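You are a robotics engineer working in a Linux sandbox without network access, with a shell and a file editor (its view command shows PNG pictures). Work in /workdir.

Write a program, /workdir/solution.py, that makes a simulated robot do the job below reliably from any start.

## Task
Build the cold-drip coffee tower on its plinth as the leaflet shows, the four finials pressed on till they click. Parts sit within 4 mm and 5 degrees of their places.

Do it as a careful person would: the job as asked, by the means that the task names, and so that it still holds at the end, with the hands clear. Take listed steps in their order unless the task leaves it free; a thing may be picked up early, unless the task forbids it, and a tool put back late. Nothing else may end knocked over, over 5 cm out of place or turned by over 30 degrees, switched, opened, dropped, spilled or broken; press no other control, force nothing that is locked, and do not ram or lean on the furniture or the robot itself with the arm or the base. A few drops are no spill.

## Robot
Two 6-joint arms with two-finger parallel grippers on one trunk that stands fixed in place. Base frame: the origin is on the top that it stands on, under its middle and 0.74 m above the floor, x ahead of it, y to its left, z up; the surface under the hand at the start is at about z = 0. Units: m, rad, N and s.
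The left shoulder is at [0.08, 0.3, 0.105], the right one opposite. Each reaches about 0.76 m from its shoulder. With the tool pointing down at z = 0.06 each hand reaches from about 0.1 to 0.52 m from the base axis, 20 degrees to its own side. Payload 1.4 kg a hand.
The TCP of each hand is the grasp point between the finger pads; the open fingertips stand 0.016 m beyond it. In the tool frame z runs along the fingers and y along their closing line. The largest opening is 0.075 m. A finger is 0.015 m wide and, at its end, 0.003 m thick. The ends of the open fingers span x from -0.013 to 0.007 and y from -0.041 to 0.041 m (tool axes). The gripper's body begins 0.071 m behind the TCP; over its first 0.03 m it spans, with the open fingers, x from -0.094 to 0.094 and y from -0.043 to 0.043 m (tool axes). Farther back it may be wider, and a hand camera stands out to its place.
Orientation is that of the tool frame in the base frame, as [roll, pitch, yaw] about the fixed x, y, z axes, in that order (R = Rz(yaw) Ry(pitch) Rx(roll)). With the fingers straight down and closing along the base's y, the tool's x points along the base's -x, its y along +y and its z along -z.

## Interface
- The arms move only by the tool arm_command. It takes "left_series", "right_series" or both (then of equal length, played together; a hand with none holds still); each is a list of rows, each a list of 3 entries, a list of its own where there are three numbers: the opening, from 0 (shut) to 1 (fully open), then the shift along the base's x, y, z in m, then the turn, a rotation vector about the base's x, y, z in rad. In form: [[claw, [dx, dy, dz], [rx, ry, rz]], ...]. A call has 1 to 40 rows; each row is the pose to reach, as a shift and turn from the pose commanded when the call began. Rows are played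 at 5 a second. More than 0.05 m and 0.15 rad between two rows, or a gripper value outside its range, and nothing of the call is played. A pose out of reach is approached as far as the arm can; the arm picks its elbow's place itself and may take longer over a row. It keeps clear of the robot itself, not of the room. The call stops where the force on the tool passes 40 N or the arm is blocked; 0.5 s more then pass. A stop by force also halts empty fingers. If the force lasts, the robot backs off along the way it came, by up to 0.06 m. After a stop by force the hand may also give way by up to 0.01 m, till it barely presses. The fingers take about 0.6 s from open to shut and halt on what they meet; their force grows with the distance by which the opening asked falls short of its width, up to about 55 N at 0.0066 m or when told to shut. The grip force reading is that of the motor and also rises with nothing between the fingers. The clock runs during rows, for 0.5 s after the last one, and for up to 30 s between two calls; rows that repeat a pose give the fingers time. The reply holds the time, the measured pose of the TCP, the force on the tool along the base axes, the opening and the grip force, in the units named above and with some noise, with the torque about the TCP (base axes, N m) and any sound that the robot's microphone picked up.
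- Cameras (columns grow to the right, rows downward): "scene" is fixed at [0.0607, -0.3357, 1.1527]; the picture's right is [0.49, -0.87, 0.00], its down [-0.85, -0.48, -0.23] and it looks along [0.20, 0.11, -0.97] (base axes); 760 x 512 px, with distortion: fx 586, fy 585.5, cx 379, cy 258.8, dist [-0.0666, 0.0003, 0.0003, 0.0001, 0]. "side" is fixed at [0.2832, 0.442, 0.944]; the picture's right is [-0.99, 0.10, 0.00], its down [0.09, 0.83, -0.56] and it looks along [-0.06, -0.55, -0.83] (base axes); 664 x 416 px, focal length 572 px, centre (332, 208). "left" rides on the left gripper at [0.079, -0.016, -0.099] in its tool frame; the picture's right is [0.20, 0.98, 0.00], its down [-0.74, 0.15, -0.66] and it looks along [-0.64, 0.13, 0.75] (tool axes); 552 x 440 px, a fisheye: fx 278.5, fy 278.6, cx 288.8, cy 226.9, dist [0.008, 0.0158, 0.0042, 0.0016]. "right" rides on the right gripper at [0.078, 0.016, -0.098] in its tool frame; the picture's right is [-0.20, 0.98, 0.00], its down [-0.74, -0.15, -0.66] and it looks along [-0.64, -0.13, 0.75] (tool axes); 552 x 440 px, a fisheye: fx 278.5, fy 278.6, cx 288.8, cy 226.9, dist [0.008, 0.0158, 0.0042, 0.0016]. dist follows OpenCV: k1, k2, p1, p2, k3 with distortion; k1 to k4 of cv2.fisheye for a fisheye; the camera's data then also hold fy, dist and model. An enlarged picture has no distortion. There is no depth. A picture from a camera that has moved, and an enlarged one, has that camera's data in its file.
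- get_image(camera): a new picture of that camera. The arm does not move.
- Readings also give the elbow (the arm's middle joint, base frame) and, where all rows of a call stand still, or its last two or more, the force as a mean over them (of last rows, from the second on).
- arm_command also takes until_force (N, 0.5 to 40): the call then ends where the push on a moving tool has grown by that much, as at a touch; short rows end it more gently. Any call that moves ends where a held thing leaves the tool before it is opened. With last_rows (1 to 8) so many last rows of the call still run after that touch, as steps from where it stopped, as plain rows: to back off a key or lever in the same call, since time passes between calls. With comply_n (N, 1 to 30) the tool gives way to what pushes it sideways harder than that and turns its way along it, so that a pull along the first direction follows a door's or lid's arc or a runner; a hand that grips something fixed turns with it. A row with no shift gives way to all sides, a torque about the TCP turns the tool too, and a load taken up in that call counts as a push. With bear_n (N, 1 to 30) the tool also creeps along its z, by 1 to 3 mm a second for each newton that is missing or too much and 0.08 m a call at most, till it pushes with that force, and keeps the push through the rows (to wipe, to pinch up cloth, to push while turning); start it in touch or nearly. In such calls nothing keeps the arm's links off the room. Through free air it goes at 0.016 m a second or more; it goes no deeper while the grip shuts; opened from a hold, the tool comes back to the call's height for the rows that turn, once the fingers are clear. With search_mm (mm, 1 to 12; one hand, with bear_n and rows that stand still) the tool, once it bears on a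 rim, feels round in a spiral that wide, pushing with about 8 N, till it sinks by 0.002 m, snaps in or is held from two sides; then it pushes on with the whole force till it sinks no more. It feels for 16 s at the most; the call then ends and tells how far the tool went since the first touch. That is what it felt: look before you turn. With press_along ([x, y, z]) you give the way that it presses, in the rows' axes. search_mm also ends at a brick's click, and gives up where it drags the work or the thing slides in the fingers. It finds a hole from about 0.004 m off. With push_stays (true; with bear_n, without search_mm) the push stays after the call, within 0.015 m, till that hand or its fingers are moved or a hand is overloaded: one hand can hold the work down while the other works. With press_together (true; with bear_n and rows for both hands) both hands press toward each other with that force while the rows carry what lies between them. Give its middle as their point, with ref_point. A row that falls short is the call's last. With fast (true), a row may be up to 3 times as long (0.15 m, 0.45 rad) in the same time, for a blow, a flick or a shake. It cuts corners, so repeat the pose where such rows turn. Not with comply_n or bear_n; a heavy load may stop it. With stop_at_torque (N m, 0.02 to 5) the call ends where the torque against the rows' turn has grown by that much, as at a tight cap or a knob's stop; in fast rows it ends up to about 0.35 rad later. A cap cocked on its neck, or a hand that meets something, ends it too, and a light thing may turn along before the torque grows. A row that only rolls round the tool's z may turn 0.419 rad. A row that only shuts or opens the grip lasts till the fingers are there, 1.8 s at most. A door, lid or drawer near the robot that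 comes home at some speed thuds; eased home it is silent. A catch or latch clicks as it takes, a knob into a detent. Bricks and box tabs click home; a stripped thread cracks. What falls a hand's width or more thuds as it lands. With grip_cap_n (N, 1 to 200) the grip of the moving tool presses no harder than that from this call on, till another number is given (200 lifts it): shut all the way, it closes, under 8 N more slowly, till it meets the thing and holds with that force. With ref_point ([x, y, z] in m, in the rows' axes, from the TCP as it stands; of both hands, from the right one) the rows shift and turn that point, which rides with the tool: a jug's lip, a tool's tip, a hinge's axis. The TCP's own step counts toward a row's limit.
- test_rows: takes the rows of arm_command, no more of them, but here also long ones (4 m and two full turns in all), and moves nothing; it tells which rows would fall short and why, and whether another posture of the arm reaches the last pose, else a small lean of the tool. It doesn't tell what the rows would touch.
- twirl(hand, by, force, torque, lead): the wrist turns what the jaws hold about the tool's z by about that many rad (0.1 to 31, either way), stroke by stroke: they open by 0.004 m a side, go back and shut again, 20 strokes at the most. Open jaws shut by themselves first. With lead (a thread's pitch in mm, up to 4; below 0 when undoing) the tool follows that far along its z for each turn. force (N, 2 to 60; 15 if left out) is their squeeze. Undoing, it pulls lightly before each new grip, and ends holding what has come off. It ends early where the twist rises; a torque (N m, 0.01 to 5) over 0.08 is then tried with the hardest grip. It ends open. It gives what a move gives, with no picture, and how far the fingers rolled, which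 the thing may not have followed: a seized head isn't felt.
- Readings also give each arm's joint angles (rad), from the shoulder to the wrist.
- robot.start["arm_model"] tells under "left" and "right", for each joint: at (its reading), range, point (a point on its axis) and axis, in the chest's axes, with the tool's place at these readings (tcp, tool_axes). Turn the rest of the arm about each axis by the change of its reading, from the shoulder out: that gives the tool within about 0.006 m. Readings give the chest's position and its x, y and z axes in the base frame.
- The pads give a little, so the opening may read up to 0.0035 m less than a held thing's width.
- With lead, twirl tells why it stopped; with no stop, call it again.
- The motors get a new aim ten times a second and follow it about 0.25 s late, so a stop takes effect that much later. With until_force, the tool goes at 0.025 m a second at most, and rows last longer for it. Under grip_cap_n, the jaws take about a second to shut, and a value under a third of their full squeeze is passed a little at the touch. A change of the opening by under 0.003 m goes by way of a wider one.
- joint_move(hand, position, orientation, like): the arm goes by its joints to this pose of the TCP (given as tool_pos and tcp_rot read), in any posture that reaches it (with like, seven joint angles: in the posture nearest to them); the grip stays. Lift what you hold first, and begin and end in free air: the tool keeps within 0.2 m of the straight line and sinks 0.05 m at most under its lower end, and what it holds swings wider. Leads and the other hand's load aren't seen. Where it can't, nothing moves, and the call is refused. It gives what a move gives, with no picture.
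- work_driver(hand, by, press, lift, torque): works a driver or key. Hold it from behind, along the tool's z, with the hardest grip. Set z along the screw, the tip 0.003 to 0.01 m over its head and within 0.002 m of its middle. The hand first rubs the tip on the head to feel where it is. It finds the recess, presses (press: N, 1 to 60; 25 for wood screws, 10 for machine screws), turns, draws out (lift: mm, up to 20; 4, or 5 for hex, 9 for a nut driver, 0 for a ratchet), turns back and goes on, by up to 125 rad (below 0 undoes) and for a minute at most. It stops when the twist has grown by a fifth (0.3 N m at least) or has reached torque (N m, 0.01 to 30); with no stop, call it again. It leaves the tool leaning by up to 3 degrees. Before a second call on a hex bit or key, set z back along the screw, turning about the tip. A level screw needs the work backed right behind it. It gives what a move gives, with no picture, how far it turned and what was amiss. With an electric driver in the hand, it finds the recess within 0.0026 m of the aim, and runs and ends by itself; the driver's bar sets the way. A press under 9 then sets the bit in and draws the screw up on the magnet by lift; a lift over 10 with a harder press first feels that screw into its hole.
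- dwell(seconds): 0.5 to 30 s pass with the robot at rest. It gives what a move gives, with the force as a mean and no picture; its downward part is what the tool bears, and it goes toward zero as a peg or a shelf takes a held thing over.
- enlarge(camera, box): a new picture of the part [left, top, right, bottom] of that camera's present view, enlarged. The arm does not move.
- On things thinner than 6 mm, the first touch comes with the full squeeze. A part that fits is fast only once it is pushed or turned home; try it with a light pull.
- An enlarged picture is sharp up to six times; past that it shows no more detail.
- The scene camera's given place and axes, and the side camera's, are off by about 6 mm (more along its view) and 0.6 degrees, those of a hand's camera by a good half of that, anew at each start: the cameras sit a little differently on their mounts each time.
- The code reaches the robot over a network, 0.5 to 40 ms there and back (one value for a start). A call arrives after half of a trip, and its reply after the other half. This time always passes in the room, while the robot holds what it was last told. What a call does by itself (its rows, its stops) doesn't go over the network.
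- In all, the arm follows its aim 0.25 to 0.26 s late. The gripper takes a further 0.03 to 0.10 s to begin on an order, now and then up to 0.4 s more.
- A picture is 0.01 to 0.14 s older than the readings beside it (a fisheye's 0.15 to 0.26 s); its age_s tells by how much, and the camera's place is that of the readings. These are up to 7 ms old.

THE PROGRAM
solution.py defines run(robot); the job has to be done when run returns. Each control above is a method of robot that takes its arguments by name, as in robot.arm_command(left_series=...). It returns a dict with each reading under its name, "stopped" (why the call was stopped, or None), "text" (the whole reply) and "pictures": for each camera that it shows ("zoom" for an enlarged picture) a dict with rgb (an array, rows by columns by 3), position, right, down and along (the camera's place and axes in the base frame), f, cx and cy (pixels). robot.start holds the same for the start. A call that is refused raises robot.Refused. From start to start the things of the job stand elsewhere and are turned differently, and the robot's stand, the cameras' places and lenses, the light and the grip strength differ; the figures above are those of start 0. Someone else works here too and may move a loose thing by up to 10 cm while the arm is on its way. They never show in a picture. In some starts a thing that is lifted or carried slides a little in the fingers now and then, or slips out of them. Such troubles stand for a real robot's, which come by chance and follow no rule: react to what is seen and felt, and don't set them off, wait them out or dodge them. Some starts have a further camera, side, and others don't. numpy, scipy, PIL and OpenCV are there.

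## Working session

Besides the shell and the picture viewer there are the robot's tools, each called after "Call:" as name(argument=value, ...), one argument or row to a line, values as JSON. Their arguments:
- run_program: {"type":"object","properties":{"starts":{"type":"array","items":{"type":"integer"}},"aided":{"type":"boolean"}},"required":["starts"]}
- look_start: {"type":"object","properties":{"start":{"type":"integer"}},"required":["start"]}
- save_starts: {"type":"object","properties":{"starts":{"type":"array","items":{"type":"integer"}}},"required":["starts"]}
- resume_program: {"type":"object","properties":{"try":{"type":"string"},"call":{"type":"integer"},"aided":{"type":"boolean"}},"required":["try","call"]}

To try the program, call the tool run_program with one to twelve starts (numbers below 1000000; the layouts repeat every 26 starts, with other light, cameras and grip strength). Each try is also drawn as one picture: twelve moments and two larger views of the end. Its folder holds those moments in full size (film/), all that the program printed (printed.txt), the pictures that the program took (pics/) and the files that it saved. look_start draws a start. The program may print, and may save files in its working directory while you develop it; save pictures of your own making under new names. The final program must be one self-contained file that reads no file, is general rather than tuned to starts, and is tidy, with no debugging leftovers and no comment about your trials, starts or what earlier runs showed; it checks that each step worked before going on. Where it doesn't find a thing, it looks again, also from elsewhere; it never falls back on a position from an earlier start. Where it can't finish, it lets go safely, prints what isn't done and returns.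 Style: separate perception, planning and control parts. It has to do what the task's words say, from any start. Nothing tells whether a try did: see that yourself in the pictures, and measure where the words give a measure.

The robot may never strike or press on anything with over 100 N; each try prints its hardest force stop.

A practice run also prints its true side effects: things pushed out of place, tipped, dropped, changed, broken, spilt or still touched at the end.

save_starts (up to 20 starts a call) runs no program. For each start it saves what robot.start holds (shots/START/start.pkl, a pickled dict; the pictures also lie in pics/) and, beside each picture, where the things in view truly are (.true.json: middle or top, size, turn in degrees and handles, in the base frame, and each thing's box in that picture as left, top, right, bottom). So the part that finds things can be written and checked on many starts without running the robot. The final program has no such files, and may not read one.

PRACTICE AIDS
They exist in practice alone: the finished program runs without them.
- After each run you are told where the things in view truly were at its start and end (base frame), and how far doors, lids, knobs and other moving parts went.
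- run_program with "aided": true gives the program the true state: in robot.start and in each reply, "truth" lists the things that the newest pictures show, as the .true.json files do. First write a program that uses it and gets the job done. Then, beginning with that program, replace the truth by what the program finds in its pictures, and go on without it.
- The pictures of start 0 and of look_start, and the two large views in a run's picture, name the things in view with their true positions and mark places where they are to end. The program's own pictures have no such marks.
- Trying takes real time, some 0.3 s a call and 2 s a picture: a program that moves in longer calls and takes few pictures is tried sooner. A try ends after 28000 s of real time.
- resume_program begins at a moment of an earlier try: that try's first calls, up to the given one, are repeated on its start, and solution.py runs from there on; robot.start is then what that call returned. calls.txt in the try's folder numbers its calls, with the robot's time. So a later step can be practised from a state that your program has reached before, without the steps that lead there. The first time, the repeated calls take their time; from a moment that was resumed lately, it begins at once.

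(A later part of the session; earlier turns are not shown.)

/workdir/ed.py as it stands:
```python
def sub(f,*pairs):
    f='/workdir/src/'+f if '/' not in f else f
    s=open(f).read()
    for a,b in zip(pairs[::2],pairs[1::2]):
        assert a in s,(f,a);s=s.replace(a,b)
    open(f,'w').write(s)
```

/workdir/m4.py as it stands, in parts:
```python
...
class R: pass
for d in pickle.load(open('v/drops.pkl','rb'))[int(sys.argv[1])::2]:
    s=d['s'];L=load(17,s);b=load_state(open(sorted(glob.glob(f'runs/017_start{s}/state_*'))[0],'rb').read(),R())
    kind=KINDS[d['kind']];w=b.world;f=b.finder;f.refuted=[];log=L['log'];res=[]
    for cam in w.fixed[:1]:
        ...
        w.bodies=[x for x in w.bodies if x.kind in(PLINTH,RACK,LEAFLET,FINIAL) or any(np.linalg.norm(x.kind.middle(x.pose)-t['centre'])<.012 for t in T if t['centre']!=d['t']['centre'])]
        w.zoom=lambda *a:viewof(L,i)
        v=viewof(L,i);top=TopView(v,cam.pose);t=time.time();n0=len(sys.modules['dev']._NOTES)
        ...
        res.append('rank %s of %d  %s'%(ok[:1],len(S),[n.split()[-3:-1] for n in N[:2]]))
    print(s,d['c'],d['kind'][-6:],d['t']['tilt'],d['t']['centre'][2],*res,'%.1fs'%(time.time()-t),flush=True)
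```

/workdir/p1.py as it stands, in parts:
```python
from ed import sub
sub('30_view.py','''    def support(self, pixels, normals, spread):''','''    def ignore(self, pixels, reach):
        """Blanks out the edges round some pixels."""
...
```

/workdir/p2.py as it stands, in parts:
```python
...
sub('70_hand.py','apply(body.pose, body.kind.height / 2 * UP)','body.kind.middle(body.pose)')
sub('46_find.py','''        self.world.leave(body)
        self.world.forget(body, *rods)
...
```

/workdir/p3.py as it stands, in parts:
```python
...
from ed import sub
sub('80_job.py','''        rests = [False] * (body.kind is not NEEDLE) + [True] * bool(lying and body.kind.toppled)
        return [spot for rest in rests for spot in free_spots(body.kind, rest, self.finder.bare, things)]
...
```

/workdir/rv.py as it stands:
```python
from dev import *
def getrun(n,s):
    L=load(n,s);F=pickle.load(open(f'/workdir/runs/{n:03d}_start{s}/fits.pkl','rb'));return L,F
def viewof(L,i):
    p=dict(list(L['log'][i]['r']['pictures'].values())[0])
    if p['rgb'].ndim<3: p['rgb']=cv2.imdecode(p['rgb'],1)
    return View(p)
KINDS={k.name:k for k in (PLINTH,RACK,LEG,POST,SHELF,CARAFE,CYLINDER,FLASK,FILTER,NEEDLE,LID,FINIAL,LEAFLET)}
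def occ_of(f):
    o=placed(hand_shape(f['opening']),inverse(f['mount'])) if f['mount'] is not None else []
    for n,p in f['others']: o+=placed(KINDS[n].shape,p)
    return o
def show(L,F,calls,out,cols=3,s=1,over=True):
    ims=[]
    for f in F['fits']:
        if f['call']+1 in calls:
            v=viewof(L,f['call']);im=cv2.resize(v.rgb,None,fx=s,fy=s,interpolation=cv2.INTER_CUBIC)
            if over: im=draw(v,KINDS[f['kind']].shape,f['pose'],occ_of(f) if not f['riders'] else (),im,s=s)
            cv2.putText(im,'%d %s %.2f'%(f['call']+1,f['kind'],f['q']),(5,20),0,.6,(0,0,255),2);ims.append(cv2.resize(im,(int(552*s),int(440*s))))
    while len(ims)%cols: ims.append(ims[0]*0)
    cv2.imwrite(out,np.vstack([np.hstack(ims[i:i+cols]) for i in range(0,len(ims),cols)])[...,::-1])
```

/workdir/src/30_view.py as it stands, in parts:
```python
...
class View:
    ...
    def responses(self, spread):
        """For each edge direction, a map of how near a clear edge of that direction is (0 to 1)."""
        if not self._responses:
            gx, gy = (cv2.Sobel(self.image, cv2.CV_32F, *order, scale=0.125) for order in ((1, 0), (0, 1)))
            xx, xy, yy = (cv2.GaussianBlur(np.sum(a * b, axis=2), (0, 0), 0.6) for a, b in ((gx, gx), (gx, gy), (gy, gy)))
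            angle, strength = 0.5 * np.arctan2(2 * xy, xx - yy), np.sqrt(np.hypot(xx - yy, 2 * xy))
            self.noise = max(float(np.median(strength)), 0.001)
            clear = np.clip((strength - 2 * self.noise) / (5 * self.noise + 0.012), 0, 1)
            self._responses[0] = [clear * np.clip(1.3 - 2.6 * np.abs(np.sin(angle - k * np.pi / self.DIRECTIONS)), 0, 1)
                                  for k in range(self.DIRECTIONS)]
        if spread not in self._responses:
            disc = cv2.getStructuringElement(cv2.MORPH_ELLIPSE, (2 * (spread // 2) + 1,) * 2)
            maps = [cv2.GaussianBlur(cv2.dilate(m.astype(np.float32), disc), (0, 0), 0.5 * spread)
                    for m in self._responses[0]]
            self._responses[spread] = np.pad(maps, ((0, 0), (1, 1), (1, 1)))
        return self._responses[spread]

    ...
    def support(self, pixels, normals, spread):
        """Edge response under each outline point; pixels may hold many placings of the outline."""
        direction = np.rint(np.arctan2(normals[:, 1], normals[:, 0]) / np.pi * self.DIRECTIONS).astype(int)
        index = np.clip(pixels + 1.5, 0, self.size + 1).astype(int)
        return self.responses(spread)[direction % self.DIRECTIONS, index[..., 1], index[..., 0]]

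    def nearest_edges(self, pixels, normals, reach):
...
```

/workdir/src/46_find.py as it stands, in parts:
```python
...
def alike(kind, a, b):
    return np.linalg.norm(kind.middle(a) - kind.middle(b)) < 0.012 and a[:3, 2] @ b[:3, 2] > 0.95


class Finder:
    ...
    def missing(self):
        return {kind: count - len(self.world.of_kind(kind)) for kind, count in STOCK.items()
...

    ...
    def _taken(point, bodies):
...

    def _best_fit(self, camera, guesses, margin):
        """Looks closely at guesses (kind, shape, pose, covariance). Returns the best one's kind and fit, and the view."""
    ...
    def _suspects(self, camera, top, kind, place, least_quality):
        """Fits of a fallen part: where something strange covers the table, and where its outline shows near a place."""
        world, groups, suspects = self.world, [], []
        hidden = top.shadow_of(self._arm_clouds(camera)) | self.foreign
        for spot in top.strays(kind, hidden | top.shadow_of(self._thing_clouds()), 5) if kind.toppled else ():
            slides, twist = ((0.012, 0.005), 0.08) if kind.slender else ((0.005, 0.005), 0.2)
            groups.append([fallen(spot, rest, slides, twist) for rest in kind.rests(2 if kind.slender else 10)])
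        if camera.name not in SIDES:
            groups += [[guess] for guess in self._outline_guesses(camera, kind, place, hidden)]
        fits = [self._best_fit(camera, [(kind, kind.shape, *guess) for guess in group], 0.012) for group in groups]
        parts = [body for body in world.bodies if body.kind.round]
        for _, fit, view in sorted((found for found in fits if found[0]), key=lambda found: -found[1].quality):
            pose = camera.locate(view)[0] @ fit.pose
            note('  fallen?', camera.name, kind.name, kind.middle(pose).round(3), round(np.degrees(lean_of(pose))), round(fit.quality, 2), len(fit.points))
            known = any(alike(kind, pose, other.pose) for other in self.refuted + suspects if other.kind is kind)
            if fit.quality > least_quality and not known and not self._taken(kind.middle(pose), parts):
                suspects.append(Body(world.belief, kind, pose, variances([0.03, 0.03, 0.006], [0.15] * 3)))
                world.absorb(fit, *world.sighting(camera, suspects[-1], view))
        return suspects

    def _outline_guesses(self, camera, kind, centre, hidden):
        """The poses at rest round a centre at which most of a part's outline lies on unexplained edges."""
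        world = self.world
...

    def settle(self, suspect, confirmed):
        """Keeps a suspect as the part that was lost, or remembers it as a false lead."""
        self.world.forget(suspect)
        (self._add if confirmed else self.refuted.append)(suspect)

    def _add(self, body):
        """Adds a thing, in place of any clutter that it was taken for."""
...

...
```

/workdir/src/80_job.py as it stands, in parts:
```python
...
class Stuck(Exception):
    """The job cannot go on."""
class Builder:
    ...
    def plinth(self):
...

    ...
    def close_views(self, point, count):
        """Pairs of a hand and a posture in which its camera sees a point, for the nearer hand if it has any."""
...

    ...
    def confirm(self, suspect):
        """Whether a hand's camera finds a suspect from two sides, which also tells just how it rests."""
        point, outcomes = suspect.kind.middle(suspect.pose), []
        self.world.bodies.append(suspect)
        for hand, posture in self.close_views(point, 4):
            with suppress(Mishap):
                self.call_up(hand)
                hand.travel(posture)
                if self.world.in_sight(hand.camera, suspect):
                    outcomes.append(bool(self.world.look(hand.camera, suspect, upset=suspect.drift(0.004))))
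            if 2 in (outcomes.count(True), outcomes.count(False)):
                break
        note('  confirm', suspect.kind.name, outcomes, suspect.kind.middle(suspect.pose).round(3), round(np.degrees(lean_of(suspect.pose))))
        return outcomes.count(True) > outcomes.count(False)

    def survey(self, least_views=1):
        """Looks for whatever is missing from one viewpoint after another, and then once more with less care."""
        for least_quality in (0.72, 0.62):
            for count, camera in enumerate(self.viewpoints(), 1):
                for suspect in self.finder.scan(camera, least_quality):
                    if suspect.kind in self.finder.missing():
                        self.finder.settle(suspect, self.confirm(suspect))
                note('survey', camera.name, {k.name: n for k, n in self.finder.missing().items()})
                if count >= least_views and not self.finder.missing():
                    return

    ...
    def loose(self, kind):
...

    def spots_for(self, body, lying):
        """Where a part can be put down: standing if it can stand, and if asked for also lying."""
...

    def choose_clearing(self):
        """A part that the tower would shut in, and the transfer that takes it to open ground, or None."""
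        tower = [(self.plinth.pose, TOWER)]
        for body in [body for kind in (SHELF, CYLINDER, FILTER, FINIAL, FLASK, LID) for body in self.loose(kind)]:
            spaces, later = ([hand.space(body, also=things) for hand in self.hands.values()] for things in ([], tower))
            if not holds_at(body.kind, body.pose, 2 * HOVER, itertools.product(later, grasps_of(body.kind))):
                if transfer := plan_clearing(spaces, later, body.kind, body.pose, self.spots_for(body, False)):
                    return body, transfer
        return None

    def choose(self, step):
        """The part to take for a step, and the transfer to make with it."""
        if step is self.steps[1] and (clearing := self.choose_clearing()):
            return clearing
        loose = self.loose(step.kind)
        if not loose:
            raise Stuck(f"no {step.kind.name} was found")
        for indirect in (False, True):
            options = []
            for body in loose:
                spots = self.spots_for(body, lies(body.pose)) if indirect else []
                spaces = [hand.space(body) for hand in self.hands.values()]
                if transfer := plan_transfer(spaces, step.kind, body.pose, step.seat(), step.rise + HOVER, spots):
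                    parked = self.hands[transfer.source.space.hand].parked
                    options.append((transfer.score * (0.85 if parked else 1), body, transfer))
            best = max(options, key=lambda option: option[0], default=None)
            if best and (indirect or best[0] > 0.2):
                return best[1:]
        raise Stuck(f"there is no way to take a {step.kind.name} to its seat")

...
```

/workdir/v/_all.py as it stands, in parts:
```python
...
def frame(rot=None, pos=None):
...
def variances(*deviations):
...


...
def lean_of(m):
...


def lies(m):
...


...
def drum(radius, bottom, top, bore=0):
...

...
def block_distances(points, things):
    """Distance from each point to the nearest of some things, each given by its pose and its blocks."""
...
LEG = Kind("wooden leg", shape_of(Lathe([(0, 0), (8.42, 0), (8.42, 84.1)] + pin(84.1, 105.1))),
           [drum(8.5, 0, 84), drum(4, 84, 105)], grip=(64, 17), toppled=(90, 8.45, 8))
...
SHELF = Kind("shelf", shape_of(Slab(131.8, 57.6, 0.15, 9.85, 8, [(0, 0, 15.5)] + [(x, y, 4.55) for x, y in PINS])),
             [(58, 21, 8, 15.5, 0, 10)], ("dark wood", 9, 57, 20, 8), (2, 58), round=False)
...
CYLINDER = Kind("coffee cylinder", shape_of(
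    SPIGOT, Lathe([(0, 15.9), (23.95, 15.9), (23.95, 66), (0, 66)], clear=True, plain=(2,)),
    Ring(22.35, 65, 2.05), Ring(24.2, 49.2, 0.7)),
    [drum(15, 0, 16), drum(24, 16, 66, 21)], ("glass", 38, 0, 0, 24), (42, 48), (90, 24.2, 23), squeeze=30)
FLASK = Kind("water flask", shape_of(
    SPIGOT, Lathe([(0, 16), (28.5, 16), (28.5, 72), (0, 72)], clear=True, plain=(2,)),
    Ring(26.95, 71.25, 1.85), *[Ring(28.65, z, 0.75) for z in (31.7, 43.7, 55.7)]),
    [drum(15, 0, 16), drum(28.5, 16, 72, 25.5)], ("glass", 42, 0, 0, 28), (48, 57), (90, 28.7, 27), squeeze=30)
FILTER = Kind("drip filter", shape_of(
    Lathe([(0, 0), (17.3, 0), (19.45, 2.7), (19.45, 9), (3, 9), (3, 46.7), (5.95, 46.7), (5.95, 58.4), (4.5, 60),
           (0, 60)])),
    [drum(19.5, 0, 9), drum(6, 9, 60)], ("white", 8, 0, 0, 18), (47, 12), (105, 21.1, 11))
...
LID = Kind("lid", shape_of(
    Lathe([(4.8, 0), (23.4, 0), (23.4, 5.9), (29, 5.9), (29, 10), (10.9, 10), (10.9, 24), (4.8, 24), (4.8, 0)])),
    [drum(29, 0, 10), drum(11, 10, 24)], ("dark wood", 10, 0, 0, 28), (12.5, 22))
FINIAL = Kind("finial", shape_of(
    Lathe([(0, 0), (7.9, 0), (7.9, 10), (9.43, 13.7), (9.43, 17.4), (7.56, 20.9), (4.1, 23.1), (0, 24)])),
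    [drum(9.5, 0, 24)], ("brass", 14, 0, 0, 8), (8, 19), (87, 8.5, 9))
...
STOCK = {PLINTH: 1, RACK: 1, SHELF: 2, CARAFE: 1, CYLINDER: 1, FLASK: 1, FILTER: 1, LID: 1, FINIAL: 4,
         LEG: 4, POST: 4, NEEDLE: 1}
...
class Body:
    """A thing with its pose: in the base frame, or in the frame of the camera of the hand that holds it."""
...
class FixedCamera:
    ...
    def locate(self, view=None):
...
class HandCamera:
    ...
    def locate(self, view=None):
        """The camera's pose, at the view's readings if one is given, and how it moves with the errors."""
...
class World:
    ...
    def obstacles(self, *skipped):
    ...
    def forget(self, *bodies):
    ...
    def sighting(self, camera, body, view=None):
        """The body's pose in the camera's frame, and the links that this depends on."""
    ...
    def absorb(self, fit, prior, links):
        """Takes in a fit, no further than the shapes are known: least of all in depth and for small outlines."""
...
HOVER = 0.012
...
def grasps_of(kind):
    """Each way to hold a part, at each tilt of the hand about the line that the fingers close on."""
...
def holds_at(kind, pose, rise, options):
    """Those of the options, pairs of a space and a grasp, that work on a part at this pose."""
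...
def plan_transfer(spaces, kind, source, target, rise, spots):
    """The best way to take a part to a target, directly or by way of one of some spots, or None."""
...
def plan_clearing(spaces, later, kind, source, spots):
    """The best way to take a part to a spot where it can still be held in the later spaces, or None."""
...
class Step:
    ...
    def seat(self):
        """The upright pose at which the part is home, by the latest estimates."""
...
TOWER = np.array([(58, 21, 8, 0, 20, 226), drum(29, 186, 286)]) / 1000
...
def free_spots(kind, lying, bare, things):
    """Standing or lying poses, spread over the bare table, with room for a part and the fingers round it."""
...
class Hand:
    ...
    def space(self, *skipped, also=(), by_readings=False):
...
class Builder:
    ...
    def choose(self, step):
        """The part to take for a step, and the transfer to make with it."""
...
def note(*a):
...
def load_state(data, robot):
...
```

Call:
run_program(
  starts=[96,97,98,99,100,101,102,103,106,110,120,121],
  aided=true,
)

```text
start 96: the program did not end by itself; ended at 305 s after 268 calls; force stops 0; side effects: none; picture: runs/018_start96/film.png
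truly, at the start (base frame, m): wooden leg middle [0.326, 0.412, 0.062], turned -109.0 degrees; brass post middle [0.378, 0.395, 0.058], turned -109.0 degrees; wooden leg middle [0.31, 0.363, 0.062], turned -109.0 degrees; brass post middle [0.361, 0.346, 0.058], turned -109.0 degrees; wooden leg middle [0.293, 0.314, 0.062], turned -109.0 degrees; brass post middle [0.345, 0.297, 0.058], turned -109.0 degrees; wooden leg middle [0.277, 0.264, 0.062], turned -109.0 degrees; brass post middle [0.328, 0.247, 0.058], turned -109.0 degrees; tower shelf middle [0.188, 0.23, 0.005], turned -90.0 degrees; tower shelf middle [0.021, 0.138, 0.005], turned 71.0 degrees; carafe middle [0.1, 0.005, 0.031], turned 48.0 degrees; narrow coffee cylinder middle [0.249, -0.111, 0.033], turned 14.0 degrees; wide water flask middle [0.452, -0.302, 0.036], turned -154.0 degrees; drip filter middle [0.229, -0.245, 0.03], turned -64.0 degrees; valve needle middle [0.286, 0.207, 0.057], turned -109.0 degrees; flask lid middle [0.221, -0.395, 0.012], turned -95.0 degrees
truly, at the end (base frame, m): wooden leg middle [0.231, -0.012, 0.073], turned 150.0 degrees; brass post middle [0.378, 0.395, 0.058], turned -109.0 degrees; wooden leg middle [0.231, 0.092, 0.073], turned 150.0 degrees; brass post middle [0.361, 0.346, 0.058], turned -109.0 degrees; wooden leg middle [0.184, 0.509, 0.009], turned 101.0 degrees; brass post middle [0.344, 0.297, 0.058], turned -109.0 degrees; wooden leg middle [0.195, -0.012, 0.073], turned -110.0 degrees; brass post middle [0.328, 0.247, 0.058], turned -109.0 degrees; tower shelf middle [0.188, 0.23, 0.005], turned -90.0 degrees; tower shelf middle [0.021, 0.138, 0.005], turned 71.0 degrees; carafe middle [0.214, 0.04, 0.051], turned 159.0 degrees; narrow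 coffee cylinder middle [0.249, -0.111, 0.033], turned 14.0 degrees; wide water flask middle [0.452, -0.302, 0.036], turned -154.0 degrees; drip filter middle [0.229, -0.245, 0.03], turned -64.0 degrees; valve needle middle [0.286, 0.207, 0.057], turned -108.0 degrees; flask lid middle [0.221, -0.395, 0.012], turned -95.0 degrees

start 97: the simulator could not run this start; take another

start 98: the simulator could not run this start; take another

start 99: the simulator could not run this start; take another

start 100: the simulator could not run this start; take another

start 101: the simulator could not run this start; take another

start 102: the program did not end by itself; ended at 703 s after 545 calls; force stops 0; side effects: dt post3 is still touched; picture: runs/018_start102/film.png
truly, at the start (base frame, m): wooden leg middle [0.415, -0.071, 0.062], turned -109.0 degrees; brass post middle [0.466, -0.088, 0.058], turned -109.0 degrees; wooden leg middle [0.398, -0.12, 0.062], turned -109.0 degrees; brass post middle [0.449, -0.137, 0.058], turned -109.0 degrees; wooden leg middle [0.382, -0.169, 0.062], turned -109.0 degrees; brass post middle [0.433, -0.187, 0.058], turned -109.0 degrees; wooden leg middle [0.365, -0.219, 0.062], turned -109.0 degrees; brass post middle [0.416, -0.236, 0.058], turned -109.0 degrees; tower shelf middle [0.197, -0.22, 0.005], turned 26.0 degrees; tower shelf middle [0.133, -0.006, 0.005], turned -132.0 degrees; carafe middle [0.401, -0.4, 0.031], turned 118.0 degrees; narrow coffee cylinder middle [0.106, -0.417, 0.033], turned -81.0 degrees; wide water flask middle [0.32, -0.697, 0.036], turned -52.0 degrees; drip filter middle [0.425, -0.631, 0.03], turned 130.0 degrees; valve needle middle [0.374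, -0.277, 0.057], turned -109.0 degrees; flask lid middle [0.196, -0.607, 0.012], turned -19.0 degrees
truly, at the end (base frame, m): wooden leg middle [0.281, -0.462, 0.072], turned 170.0 degrees; brass post middle [0.466, -0.088, 0.058], turned -109.0 degrees; wooden leg middle [0.281, -0.358, 0.072], turned -170.0 degrees; brass post middle [0.449, -0.137, 0.058], turned -109.0 degrees; wooden leg middle [0.245, -0.358, 0.072], turned -160.0 degrees; brass post middle [0.433, -0.187, 0.058], turned -109.0 degrees; wooden leg middle [0.245, -0.462, 0.072], turned 180.0 degrees; brass post middle [0.28, -0.462, 0.163], turned -159.0 degrees; tower shelf middle [0.197, -0.22, 0.005], turned 26.0 degrees; tower shelf middle [0.263, -0.41, 0.109], turned 90.0 degrees; carafe middle [0.263, -0.41, 0.051], turned 77.0 degrees; narrow coffee cylinder middle [0.263, -0.411, 0.131], turned -72.0 degrees; wide water flask middle [0.32, -0.697, 0.036], turned -52.0 degrees; drip filter middle [0.263, -0.411, 0.148], turned 139.0 degrees; valve needle middle [0.374, -0.277, 0.057], turned -109.0 degrees; flask lid middle [0.196, -0.607, 0.012], turned -19.0 degrees

start 103: the simulator could not run this start; take another

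start 106: the simulator could not run this start; take another

start 110: the program ran to its end; ended at 491 s after 405 calls; force stops 0; side effects: none; picture: runs/018_start110/film.png
truly, at the start (base frame, m): wooden leg middle [0.346, 0.278, 0.062], turned -78.0 degrees; brass post middle [0.398, 0.289, 0.058], turned -78.0 degrees; wooden leg middle [0.357, 0.227, 0.062], turned -78.0 degrees; brass post middle [0.409, 0.238, 0.058], turned -78.0 degrees; wooden leg middle [0.368, 0.176, 0.062], turned -78.0 degrees; brass post middle [0.421, 0.188, 0.058], turned -78.0 degrees; wooden leg middle [0.379, 0.125, 0.062], turned -78.0 degrees; brass post middle [0.432, 0.137, 0.058], turned -78.0 degrees; tower shelf middle [0.246, 0.094, 0.005], turned -98.0 degrees; tower shelf middle [0.146, 0.047, 0.005], turned -100.0 degrees; carafe middle [0.327, -0.422, 0.031], turned 2.0 degrees; narrow coffee cylinder middle [0.386, -0.6, 0.033], turned -141.0 degrees; wide water flask middle [0.494, -0.428, 0.036], turned -14.0 degrees; drip filter middle [0.391, -0.174, 0.03], turned 60.0 degrees; valve needle middle [0.416, 0.08, 0.057], turned -78.0 degrees; flask lid middle [0.157, -0.525, 0.012], turned -121.0 degrees
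truly, at the end (base frame, m): wooden leg middle [0.281, -0.058, 0.073], turned -131.0 degrees; brass post middle [0.398, 0.289, 0.058], turned -78.0 degrees; wooden leg middle [0.185, 0.03, 0.008], turned 178.0 degrees; brass post middle [0.409, 0.238, 0.058], turned -78.0 degrees; wooden leg middle [0.245, -0.162, 0.073], turned -112.0 degrees; brass post middle [0.42, 0.187, 0.058], turned -78.0 degrees; wooden leg middle [0.281, -0.162, 0.073], turned -101.0 degrees; brass post middle [0.431, 0.136, 0.058], turned -78.0 degrees; tower shelf middle [0.246, 0.094, 0.005], turned -98.0 degrees; tower shelf middle [0.146, 0.047, 0.005], turned -100.0 degrees; carafe middle [0.262, -0.109, 0.051], turned 82.0 degrees; narrow coffee cylinder middle [0.386, -0.6, 0.033], turned -141.0 degrees; wide water flask middle [0.494, -0.428, 0.036], turned -14.0 degrees; drip filter middle [0.391, -0.174, 0.03], turned 60.0 degrees; valve needle middle [0.416, 0.08, 0.057], turned -78.0 degrees; flask lid middle [0.157, -0.525, 0.012], turned -121.0 degrees
5 ['357 MISHAP injected drop', '358   LOST wooden leg 0.0 [ 0.241 -0.043  0.147]', '397 Traceback (most recent call last):\n  File "solution.py", line 2540']

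start 120: the program did not end by itself; ended at 389 s after 381 calls; force stops 0; side effects: none; picture: runs/018_start120/film.png
truly, at the start (base frame, m): wooden leg middle [0.32, 0.232, 0.062], turned -68.0 degrees; brass post middle [0.37, 0.252, 0.058], turned -68.0 degrees; wooden leg middle [0.339, 0.183, 0.062], turned -68.0 degrees; brass post middle [0.389, 0.203, 0.058], turned -68.0 degrees; wooden leg middle [0.359, 0.135, 0.062], turned -68.0 degrees; brass post middle [0.409, 0.155, 0.058], turned -68.0 degrees; wooden leg middle [0.378, 0.087, 0.062], turned -68.0 degrees; brass post middle [0.428, 0.107, 0.058], turned -68.0 degrees; tower shelf middle [0.456, -0.091, 0.005], turned 94.0 degrees; tower shelf middle [0.149, 0.132, 0.005], turned -119.0 degrees; carafe middle [0.377, -0.262, 0.031], turned -175.0 degrees; narrow coffee cylinder middle [0.369, -0.154, 0.033], turned 145.0 degrees; wide water flask middle [0.261, -0.511, 0.036], turned -143.0 degrees; drip filter middle [0.4, -0.357, 0.03], turned -8.0 degrees; valve needle middle [0.422, 0.048, 0.057], turned -68.0 degrees; flask lid middle [0.164, -0.338, 0.012], turned 110.0 degrees
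truly, at the end (base frame, m): wooden leg middle [0.32, 0.231, 0.062], turned -68.0 degrees; brass post middle [0.37, 0.252, 0.058], turned -68.0 degrees; wooden leg middle [0.339, 0.183, 0.062], turned -68.0 degrees; brass post middle [0.389, 0.203, 0.058], turned -68.0 degrees; wooden leg middle [0.265, -0.068, 0.066], turned 95.0 degrees; brass post middle [0.409, 0.155, 0.058], turned -68.0 degrees; wooden leg middle [0.281, -0.162, 0.073], turned -90.0 degrees; brass post middle [0.428, 0.107, 0.058], turned -68.0 degrees; tower shelf middle [0.456, -0.091, 0.005], turned 94.0 degrees; tower shelf middle [0.149, 0.132, 0.005], turned -119.0 degrees; carafe middle [0.263, -0.11, 0.051], turned -135.0 degrees; narrow coffee cylinder middle [0.369, -0.154, 0.033], turned 145.0 degrees; wide water flask middle [0.261, -0.511, 0.036], turned -143.0 degrees; drip filter middle [0.4, -0.357, 0.03], turned -8.0 degrees; valve needle middle [0.422, 0.048, 0.057], turned -68.0 degrees; flask lid middle [0.164, -0.338, 0.012], turned 110.0 degrees

start 121: the simulator could not run this start; take another
```

```bash
cd /workdir; for d in runs/018_*; do echo "$d: $(ls $d | tr '\n' ' ' | cut -c1-200)"; tail -c 300 $d/printed.txt 2>/dev/null; tail -n 2 $d/calls.txt 2>/dev/null | cut -c1-200; done; free -m; df -h /workdir /tmp | cat; du -sh runs
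```

```text
runs/018_start100: pics printed.txt solution.py state_01_28.bin state_02_95.bin state_03_137.bin state_04_179.bin state_05_224.bin state_06_266.bin state_07_370.bin state_08_418.bin state_09_461.bin state_10_506.bin 
runs/018_start101: pics printed.txt solution.py state_01_27.bin state_02_92.bin state_03_133.bin state_04_175.bin state_05_222.bin state_06_279.bin state_07_323.bin state_08_368.bin state_09_411.bin state_10_455.bin sta
runs/018_start102: calls.txt film film.png pics printed.txt solution.py state_01_104.bin state_02_149.bin state_03_191.bin state_04_233.bin state_05_272.bin state_06_317.bin state_07_360.bin state_08_466.bin state_09_51
544 701.2 s enlarge
545 703.1 s arm_command
runs/018_start103: pics printed.txt solution.py state_01_35.bin state_02_103.bin state_03_145.bin state_04_186.bin state_05_231.bin state_06_325.bin state_07_371.bin state_08_442.bin state_09_485.bin state_10_530.bin st
runs/018_start106: pics printed.txt solution.py state_01_48.bin state_02_163.bin state_03_204.bin state_04_247.bin state_05_291.bin 
runs/018_start110: calls.txt film film.png fits.pkl log.pkl notes.txt pics printed.txt solution.py state_01_39.bin state_02_106.bin state_03_190.bin state_04_240.bin state_05_337.bin 
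5 ['357 MISHAP injected drop', '358   LOST wooden leg 0.0 [ 0.241 -0.043  0.147]', '397 Traceback (most recent call last):\n  File "solution.py", line 2540']
404 490.8 s get_image
405 490.8 s get_image
runs/018_start120: calls.txt film film.png pics printed.txt solution.py state_01_45.bin state_02_112.bin state_03_152.bin 
380 387.8 s get_image
381 388.8 s enlarge
runs/018_start121: pics printed.txt solution.py state_01_48.bin state_02_115.bin state_03_157.bin state_04_255.bin state_05_296.bin state_06_337.bin state_07_377.bin state_08_416.bin state_09_460.bin state_10_503.bin st
runs/018_start96: calls.txt film film.png pics printed.txt solution.py state_01_34.bin state_02_101.bin state_03_142.bin state_04_182.bin state_05_223.bin 
267 304.6 s enlarge
268 304.9 s enlarge
runs/018_start97: pics printed.txt solution.py state_01_43.bin state_02_112.bin state_03_155.bin state_04_195.bin state_05_236.bin state_06_276.bin 
runs/018_start98: pics printed.txt solution.py state_01_35.bin state_02_101.bin state_03_150.bin state_04_191.bin state_05_232.bin state_06_277.bin state_07_318.bin state_08_426.bin state_09_482.bin state_10_526.bin st
runs/018_start99: pics printed.txt solution.py state_01_29.bin state_02_97.bin state_03_141.bin state_04_184.bin state_05_231.bin state_06_394.bin state_07_435.bin state_08_481.bin state_09_523.bin state_10_566.bin 
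               total        used        free      shared  buff/cache   available
Mem:            3984         387        3561          13         282        3597
Swap:              0           0           0
Filesystem      Size  Used Avail Use% Mounted on
/dev/vda        252G   12G   70G  14% /
/dev/vda        252G   12G   70G  14% /
9.5G	runs
```

```bash
cd /workdir && for d in runs/018_*; do echo "$d: $(ls -l --time-style=+%H:%M $d | grep state_ | awk '{print $6 "/" substr($7,7,length($7)-10)}' | tr '\n' ' ') | last pic $(ls -lt --time-style=+%H:%M:%S $d/pics | sed -n 2p | awk '{print $6,$7}')"; done; cat runs/018_start96/printed.txt | head; cat runs/018_start120/printed.txt | head -5; ls -l --time-style=+%H:%M runs/018_start96 runs/018_start110 | cut -c24-; tail -25 runs/018_start110/notes.txt | cut -c1-150
```

```text
runs/018_start100: 19:59/01_28 20:02/02_95 20:04/03_137 20:06/04_179 20:08/05_224 20:11/06_266 20:15/07_370 20:21/08_418 20:31/09_461 20:34/10_506  | last pic 00:00:00 000_left.json
runs/018_start101: 19:58/01_27 20:01/02_92 20:03/03_133 20:05/04_175 20:07/05_222 20:11/06_279 20:13/07_323 20:20/08_368 20:21/09_411 20:32/10_455 20:34/11_500 20:42/12_547  | last pic 00:00:00 000_left.json
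runs/018_start102: 20:02/01_104 20:04/02_149 20:06/03_191 20:08/04_233 20:11/05_272 20:13/06_317 20:19/07_360 20:32/08_466 20:34/09_510  | last pic 00:00:00 000_left.json
runs/018_start103: 19:59/01_35 20:02/02_103 20:04/03_145 20:06/04_186 20:08/05_231 20:13/06_325 20:15/07_371 20:22/08_442 20:31/09_485 20:33/10_530 20:35/11_572  | last pic 00:00:00 000_left.json
runs/018_start106: 20:00/01_48 20:11/02_163 20:13/03_204 20:19/04_247 20:21/05_291  | last pic 00:00:00 000_left.json
runs/018_start110: 19:58/01_39 20:01/02_106 20:05/03_190 20:08/04_240 20:13/05_337  | last pic 00:00:00 000_left.json
runs/018_start120: 20:00/01_45 20:03/02_112 20:04/03_152  | last pic 00:00:00 000_left.json
runs/018_start121: 20:00/01_48 20:03/02_115 20:05/03_157 20:09/04_255 20:12/05_296 20:13/06_337 20:20/07_377 20:21/08_416 20:32/09_460 20:34/10_503 20:41/11_544  | last pic 00:00:00 000_left.json
runs/018_start96: 19:58/01_34 20:02/02_101 20:04/03_142 20:05/04_182 20:07/05_223  | last pic 00:00:00 000_left.json
runs/018_start97: 20:00/01_43 20:03/02_112 20:05/03_155 20:07/04_195 20:09/05_236 20:12/06_276  | last pic 00:00:00 000_left.json
runs/018_start98: 20:00/01_35 20:02/02_101 20:05/03_150 20:07/04_191 20:09/05_232 20:12/06_277 20:14/07_318 20:23/08_426 20:32/09_482 20:34/10_526 20:42/11_568  | last pic 00:00:00 000_left.json
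runs/018_start99: 19:58/01_29 20:01/02_97 20:03/03_141 20:05/04_184 20:07/05_231 20:20/06_394 20:22/07_435 20:31/08_481 20:33/09_523 20:35/10_566  | last pic 00:00:00 000_left.json


t     8742 00:00 calls.txt
t     4096 20:21 film
t  1451552 00:00 film.png
t   671683 20:20 fits.pkl
t 17277110 20:20 log.pkl
t    17125 20:20 notes.txt
t    16384 20:20 pics
t      158 20:20 printed.txt
t   130832 19:57 solution.py
t    91314 19:58 state_01_39.bin
t   412056 20:01 state_02_106.bin
t   420726 20:05 state_03_190.bin
t   433386 20:08 state_04_240.bin
t   481201 20:13 state_05_337.bin



t    5667 00:00 calls.txt
t    4096 20:11 film
t 1549566 00:00 film.png
t   12288 20:10 pics
t       0 19:57 printed.txt
t  130832 19:57 solution.py
t   91319 19:58 state_01_34.bin
t  412012 20:02 state_02_101.bin
t  420859 20:04 state_03_142.bin
t  430078 20:05 state_04_182.bin
t  482443 20:07 state_05_223.bin
389     see ri plinth 0.49 361 [-0.1 -7.3 -2.9] [-30.   5.  -1.]
390     see ri plinth 0.48 368 [ 0.1 -7.8 -2.8] [-31.   5.  -3.]
394     see le wooden leg 0.90 257 [-0.5  0.3  2.8] [-19.  -6.  -5.]
397     see le wooden leg 0.87 153 [-1.1 -4.2  2.2] [-16.  57.   1.]
397   confirm wooden leg [True, True] [0.187 0.035 0.007] 90
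397 survey scene {}
397 Traceback (most recent call last):
  File "solution.py", line 2540, in run
    b.build()
    ~~~~~~~^^
  File "solution.py", line 2380, in build
    self.mount(step)
    ~~~~~~~~~~^^^^^^
  File "solution.py", line 2311, in mount
    elif hand := hand or self.fetch(step):
                         ~~~~~~~~~~^^^^^^
  File "solution.py", line 2525, in dropping
    hand = fetch(self, step)
  File "solution.py", line 2290, in fetch
    body, transfer = self.choose(step)
                     ~~~~~~~~~~~^^^^^^
  File "solution.py", line 2282, in choose
    raise Stuck(f"there is no way to take a {step.kind.name} to its seat")
<run_path>.Stuck: there is no way to take a wooden leg to its seat
```

```bash
cd /workdir; cat > p4.py <<'E'
from ed import sub
sub('30_view.py','''        """For each edge direction, a map of how near a clear edge of that direction is (0 to 1)."""''','''        """For each edge direction, a map of how near a clear edge of that direction is (0 to 255)."""''',
'''            self._responses[0] = [clear * np.clip(1.3 - 2.6 * np.abs(np.sin(angle - k * np.pi / self.DIRECTIONS)), 0, 1)
                                  for k in range(self.DIRECTIONS)]
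''','''            askew = (np.abs(np.sin(angle - k * np.pi / self.DIRECTIONS)) for k in range(self.DIRECTIONS))
            self._responses[0] = [np.uint8(255.4 * clear * np.clip(1.3 - 2.6 * sine, 0, 1)) for sine in askew]
''','''            maps = [cv2.GaussianBlur(cv2.dilate(m.astype(np.float32), disc), (0, 0), 0.5 * spread)
                    for m in self._responses[0]]
''','''            maps = [cv2.GaussianBlur(cv2.dilate(m, disc), (0, 0), 0.5 * spread) for m in self._responses[0]]
''','index[..., 1], index[..., 0]]\n','index[..., 1], index[..., 0]] / np.float32(255)\n',
'self.size + 1).astype(int)','np.float32(self.size + 1)).astype(np.int32)')
sub('46_find.py','''        fits = [self._best_fit(camera, [(kind, kind.shape, *guess) for guess in group], 0.012) for group in groups]
        parts = [body for body in world.bodies if body.kind.round]
        for _, fit, view in sorted((found for found in fits if found[0]), key=lambda found: -found[1].quality):
            pose = camera.locate(view)[0] @ fit.pose
            note('  fallen?', camera.name, kind.name, kind.middle(pose).round(3), round(np.degrees(lean_of(pose))), round(fit.quality, 2), len(fit.points))
            known = any(alike(kind, pose, other.pose) for other in self.refuted + suspects if other.kind is kind)
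            if fit.quality > least_quality and not known and not self._taken(kind.middle(pose), parts):
                suspects.append(Body(world.belief, kind, pose, variances([0.03, 0.03, 0.006], [0.15] * 3)))
                world.absorb(fit, *world.sighting(camera, suspects[-1], view))
        return suspects
''','''        parts = [body for body in world.bodies if body.kind.round]
        for group in groups:
            _, fit, view = self._best_fit(camera, [(kind, kind.shape, *guess) for guess in group], 0.012)
            note('  fallen?', camera.name, kind.name, fit and (kind.middle(camera.locate(view)[0] @ fit.pose).round(3), round(np.degrees(lean_of(camera.locate(view)[0] @ fit.pose))), round(fit.quality, 2), len(fit.points)))
            if fit and fit.quality > least_quality:
                pose = camera.locate(view)[0] @ fit.pose
                if not self._taken(kind.middle(pose), parts):
                    body = Body(world.belief, kind, pose, variances([0.03, 0.03, 0.006], [0.15] * 3))
                    world.absorb(fit, *world.sighting(camera, body, view))
                    suspects.append((fit.quality, body))
        return [body for _, body in sorted(suspects, key=lambda suspect: -suspect[0])]
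''','''    def settle(self, suspect, confirmed):
        """Keeps a suspect as the part that was lost, or remembers it as a false lead."""
        self.world.forget(suspect)
        (self._add if confirmed else self.refuted.append)(suspect)
''','''    def examine(self, suspect, confirm):
        """Keeps a suspect as the lost part if it is confirmed, and otherwise remembers it as a false lead."""
        kind, pose = suspect.kind, suspect.pose
        if kind in self.missing() and not any(alike(kind, pose, lead) for other, lead in self.refuted if other is kind):
            self.world.bodies.append(suspect)
            confirmed = confirm(suspect)
            self.world.forget(suspect)
            if confirmed:
                self._add(suspect)
            else:
                self.refuted.append((kind, pose))
''')
sub('80_job.py','''                    if suspect.kind in self.finder.missing():
                        self.finder.settle(suspect, self.confirm(suspect))
''','''                    self.finder.examine(suspect, self.confirm)
''','''        point, outcomes = suspect.kind.middle(suspect.pose), []
        self.world.bodies.append(suspect)
        for hand, posture in self.close_views(point, 4):
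''','''        outcomes = []
        for hand, posture in self.close_views(suspect.kind.middle(suspect.pose), 4):
''','''    def choose_clearing(self):
        """A part that the tower would shut in, and the transfer that takes it to open ground, or None."""
        tower = [(self.plinth.pose, TOWER)]
        for body in [body for kind in (SHELF, CYLINDER, FILTER, FINIAL, FLASK, LID) for body in self.loose(kind)]:
            spaces, later = ([hand.space(body, also=things) for hand in self.hands.values()] for things in ([], tower))
            if not holds_at(body.kind, body.pose, 2 * HOVER, itertools.product(later, grasps_of(body.kind))):
                if transfer := plan_clearing(spaces, later, body.kind, body.pose, self.spots_for(body, False)):
                    return body, transfer
        return None
''','''    def spaces(self, *skipped, also=()):
        return [hand.space(*skipped, also=also) for hand in self.hands.values()]

    def clearing(self, body, *keep_off):
        """A part with the transfer that takes it to open ground, clear of the tower and some other things, or None."""
        things = [(self.plinth.pose, TOWER), *keep_off]
        spots = free_spots(body.kind, False, self.finder.bare, self.world.obstacles(body) + things)
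        transfer = plan_clearing(self.spaces(body), self.spaces(body, also=things), body.kind, body.pose, spots)
        return transfer and (body, transfer)

    def clear_for_tower(self):
        """The clearing of a part that the tower would shut in, if there is one."""
        for body in [body for kind in (SHELF, CYLINDER, FILTER, FINIAL, FLASK, LID) for body in self.loose(kind)]:
            options = itertools.product(self.spaces(body, also=[(self.plinth.pose, TOWER)]), grasps_of(body.kind))
            if not holds_at(body.kind, body.pose, 2 * HOVER, options) and (clearing := self.clearing(body)):
                return clearing
        return None

    def clear_for(self, body):
        """The clearing of the nearest part that keeps the fingers from another, if there is one."""
        middle = body.kind.middle(body.pose)
        gaps = {other: block_distances([middle], [(other.pose, other.kind.bulk)])[0]
                for kind in STOCK if kind.grip.any() for other in self.loose(kind) if other is not body}
        for other in sorted((other for other in gaps if gaps[other] < 0.1), key=gaps.get):
            if clearing := self.clearing(other, (frame(pos=middle * [1, 1, 0]), np.array([drum(0.08, 0, 0.02)]))):
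                return clearing
        return None
''','(clearing := self.choose_clearing())','(clearing := self.clear_for_tower())','''                spaces = [hand.space(body) for hand in self.hands.values()]
                if transfer := plan_transfer(spaces, step.kind, body.pose, step.seat(), step.rise + HOVER, spots):
''','''                transfer = plan_transfer(self.spaces(body), step.kind, body.pose, step.seat(), step.rise + HOVER, spots)
                if transfer:
''','''        raise Stuck(f"there is no way to take''','''        if clearing := self.clear_for(loose[0]):
            return clearing
        raise Stuck(f"there is no way to take''')
E
python3 p4.py; sed -i 's/f\.refuted=\[\]/f.refuted=[];import resource/; s/,flush=True)/,resource.getrusage(0).ru_maxrss\/\/1024,flush=True)/' m4.py; sed -i "s/\[int(sys.argv\[1\])::2\]/[int(sys.argv[1])::8]/; s/w.zoom=lambda \*a:viewof(L,i)/w.zoom=lambda *a:viewof(L,i)/" m4.py; (python3 m4.py 0 > v/o1.txt 2>&1 &  python3 m4.py 1 > v/o2.txt 2>&1; wait); sort v/o1.txt v/o2.txt | tr -d "'" | cut -c1-120
```

```text
70 362 linder 0 0.053 rank [0] of 9  [[14,, 0.49,], [69,, 0.38,]] 11.7s 258
70 92 en leg 104 0.016 rank [] of 10  [[82,, 0.67,], [90,, 0.59,]] 6.1s 258
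73 361 s post 0 0.058 rank [8] of 11  [[5,, 0.68,], [19,, 0.47,]] 6.4s 275
73 579 lid 0 0.012 rank [0] of 4  [[1,, 0.88,], [15,, 0.26,]] 1.0s 258
75 544 needle 94 0.007 rank [2] of 10  [[89,, 0.41,], [103,, 0.68,]] 5.7s 302
76 98 needle 94 0.007 rank [0] of 9  [[91,, 0.6,], [78,, 0.35,]] 5.5s 298
80 277 filter 0 0.056 rank [0] of 9  [[121,, 0.41,], [19,, 0.41,]] 9.3s 299
80 93 s post 0 0.058 rank [0] of 9  [[94,, 0.4,], [87,, 0.4,]] 4.8s 305
94 190 en leg 0 0.053 rank [0] of 11  [[96,, 0.32,], [95,, 0.39,]] 6.3s 300
94 89  flask 90 0.029 rank [] of 9  [[22,, 0.75,], [28,, 0.5,]] 12.2s 305
95 614 filter 0 0.03 rank [0] of 11  [[102,, 0.37,], [121,, 0.36,]] 7.4s 305
```

```bash
cd /workdir && cat > m8.py <<'E'
from rv import *
class R: pass
L,F=getrun(18,110);b=load_state(open('runs/018_start110/state_05_337.bin','rb').read(),R());w=b.world
x=b.loose(LEG)[0];x.peg=None;x.pose=[p for n,p in F['bodies'] if n=='wooden leg' and lies(p)][0];print(x.pose[:3,2:].T)
for k in range(3):
    t=time.time();body,tr=b.choose(b.steps[5]);print(body.kind.name,body.pose[:3,3],tr.source.space.hand,tr.score,tr.direct,tr.target.pose[:3,3],time.time()-t)
    body.pose=tr.target.pose
    if tr.direct: break
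E
python3 m8.py; grep -v "see \|settle\|down\|fallen" runs/018_start110/notes.txt | cut -c1-130 | sed -n 8,50p; grep "fallen" runs/018_start110/notes.txt | cut -c1-130
```

```text
[[ 0.0141  0.9999 -0.0003]
 [ 0.186  -0.0176  0.0071]]
shelf [0.1471 0.0517 0.    ] right 0.633307368500484 False [ 0.402 -0.311  0.   ] 1.1150848865509033
wooden leg [ 0.186  -0.0176  0.0071] right 0.1609346725410471 False [ 0.087  -0.5465  0.0084] 8.835399389266968
wooden leg [ 0.087  -0.5465  0.0084] right 0.5293111312725914 True [ 0.2476 -0.0522  0.02  ] 0.047684431076049805
94   entered -5.5 [  0.1   0.4   5.5  22.2 -25.8 -12.9]
99   second view True
99   home? 0.3 False
105   placed [True, True] [-0.7  0.4  0.3] 0.1
109 STEP wooden leg right 1.0 36 0.017 True 
119   grip wooden leg 0.0155 50.8
131   second view True
133   before belief-truth held [ 6.2  2.8 -1.1] support [nan nan nan]
134   entered -2.9 [ -0.6   0.3   2.9  29.9 -41.2   0.8]
138   second view True
140   before belief-truth held [ 5.3  2.8 -0.7] support [nan nan nan]
141   entered -3.2 [ -0.3   0.3   3.2  31.7 -35.   -7.1]
145   second view True
150   before belief-truth held [ 5.9  2.5 -0.7] support [nan nan nan]
151   entered -2.5 [ -0.9  -0.7   2.5  31.1 -34.3  -6.1]
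155   second view True
157   before belief-truth held [ 5.9  2.4 -1.3] support [nan nan nan]
158   entered -2.9 [  1.    0.6   2.9  35.6 -40.7  -7.6]
162   second view True
164   before belief-truth held [ 5.3  2.5 -0.8] support [nan nan nan]
165   entered -3.0 [ -2.2  -0.8   3.   28.8 -38.3  -5.9]
169   second view True
171   before belief-truth held [ 5.   3.  -1.4] support [nan nan nan]
172   entered -3.0 [ -0.8   1.4   3.   38.6 -32.  -14.4]
176   second view True
177   before belief-truth held [ 5.3  3.4 -0.5] support [nan nan nan]
178   entered -7.7 [ -0.2   0.1   7.7  29.1 -42.9   5.4]
183   second view True
183   home? -0.8 False
189   placed [True, True] [ 0.5 -0.2 -0.5] 0.5
193 STEP wooden leg right 0.91 42 0.017 True 
206   grip wooden leg 0.0154 51.5
218   second view True
220   before belief-truth held [ 5.2  1.6 -1.1] support [nan nan nan]
221   entered -2.7 [ -1.5   0.7   2.7  53.4 -55.7  18.1]
225   second view True
227   before belief-truth held [ 4.8  2.3 -0.6] support [nan nan nan]
228   entered -8.1 [  0.1   1.1   8.1  49.4 -57.6  14.9]
233   second view True
233   home? -0.8 False
239   placed [True, True] [ 0.4 -0.1 -0.3] 0.1
269 STEP wooden leg left 1.07 24 0.017 True 
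280   grip wooden leg 0.0154 51.0
385   fallen? scene wooden leg [0.187 0.035 0.006] 89 0.92 256
385   fallen? scene wooden leg [0.187 0.035 0.005] 89 0.92 255
385   fallen? scene wooden leg [0.187 0.035 0.007] 89 0.92 257
385   fallen? scene wooden leg [0.188 0.039 0.002] 85 0.65 253
385   fallen? scene wooden leg [0.188 0.028 0.003] 90 0.59 259
385   fallen? scene wooden leg [0.188 0.009 0.002] 92 0.4 259
385   fallen? scene wooden leg [0.49  0.583 0.057] 8 0.28 288
385   fallen? scene wooden leg [0.184 0.065 0.007] 91 0.26 197
385   fallen? scene wooden leg [ 0.219 -0.273  0.053] 5 0.22 289
385   fallen? scene wooden leg [ 0.669 -0.653  0.007] 86 0.16 251
```

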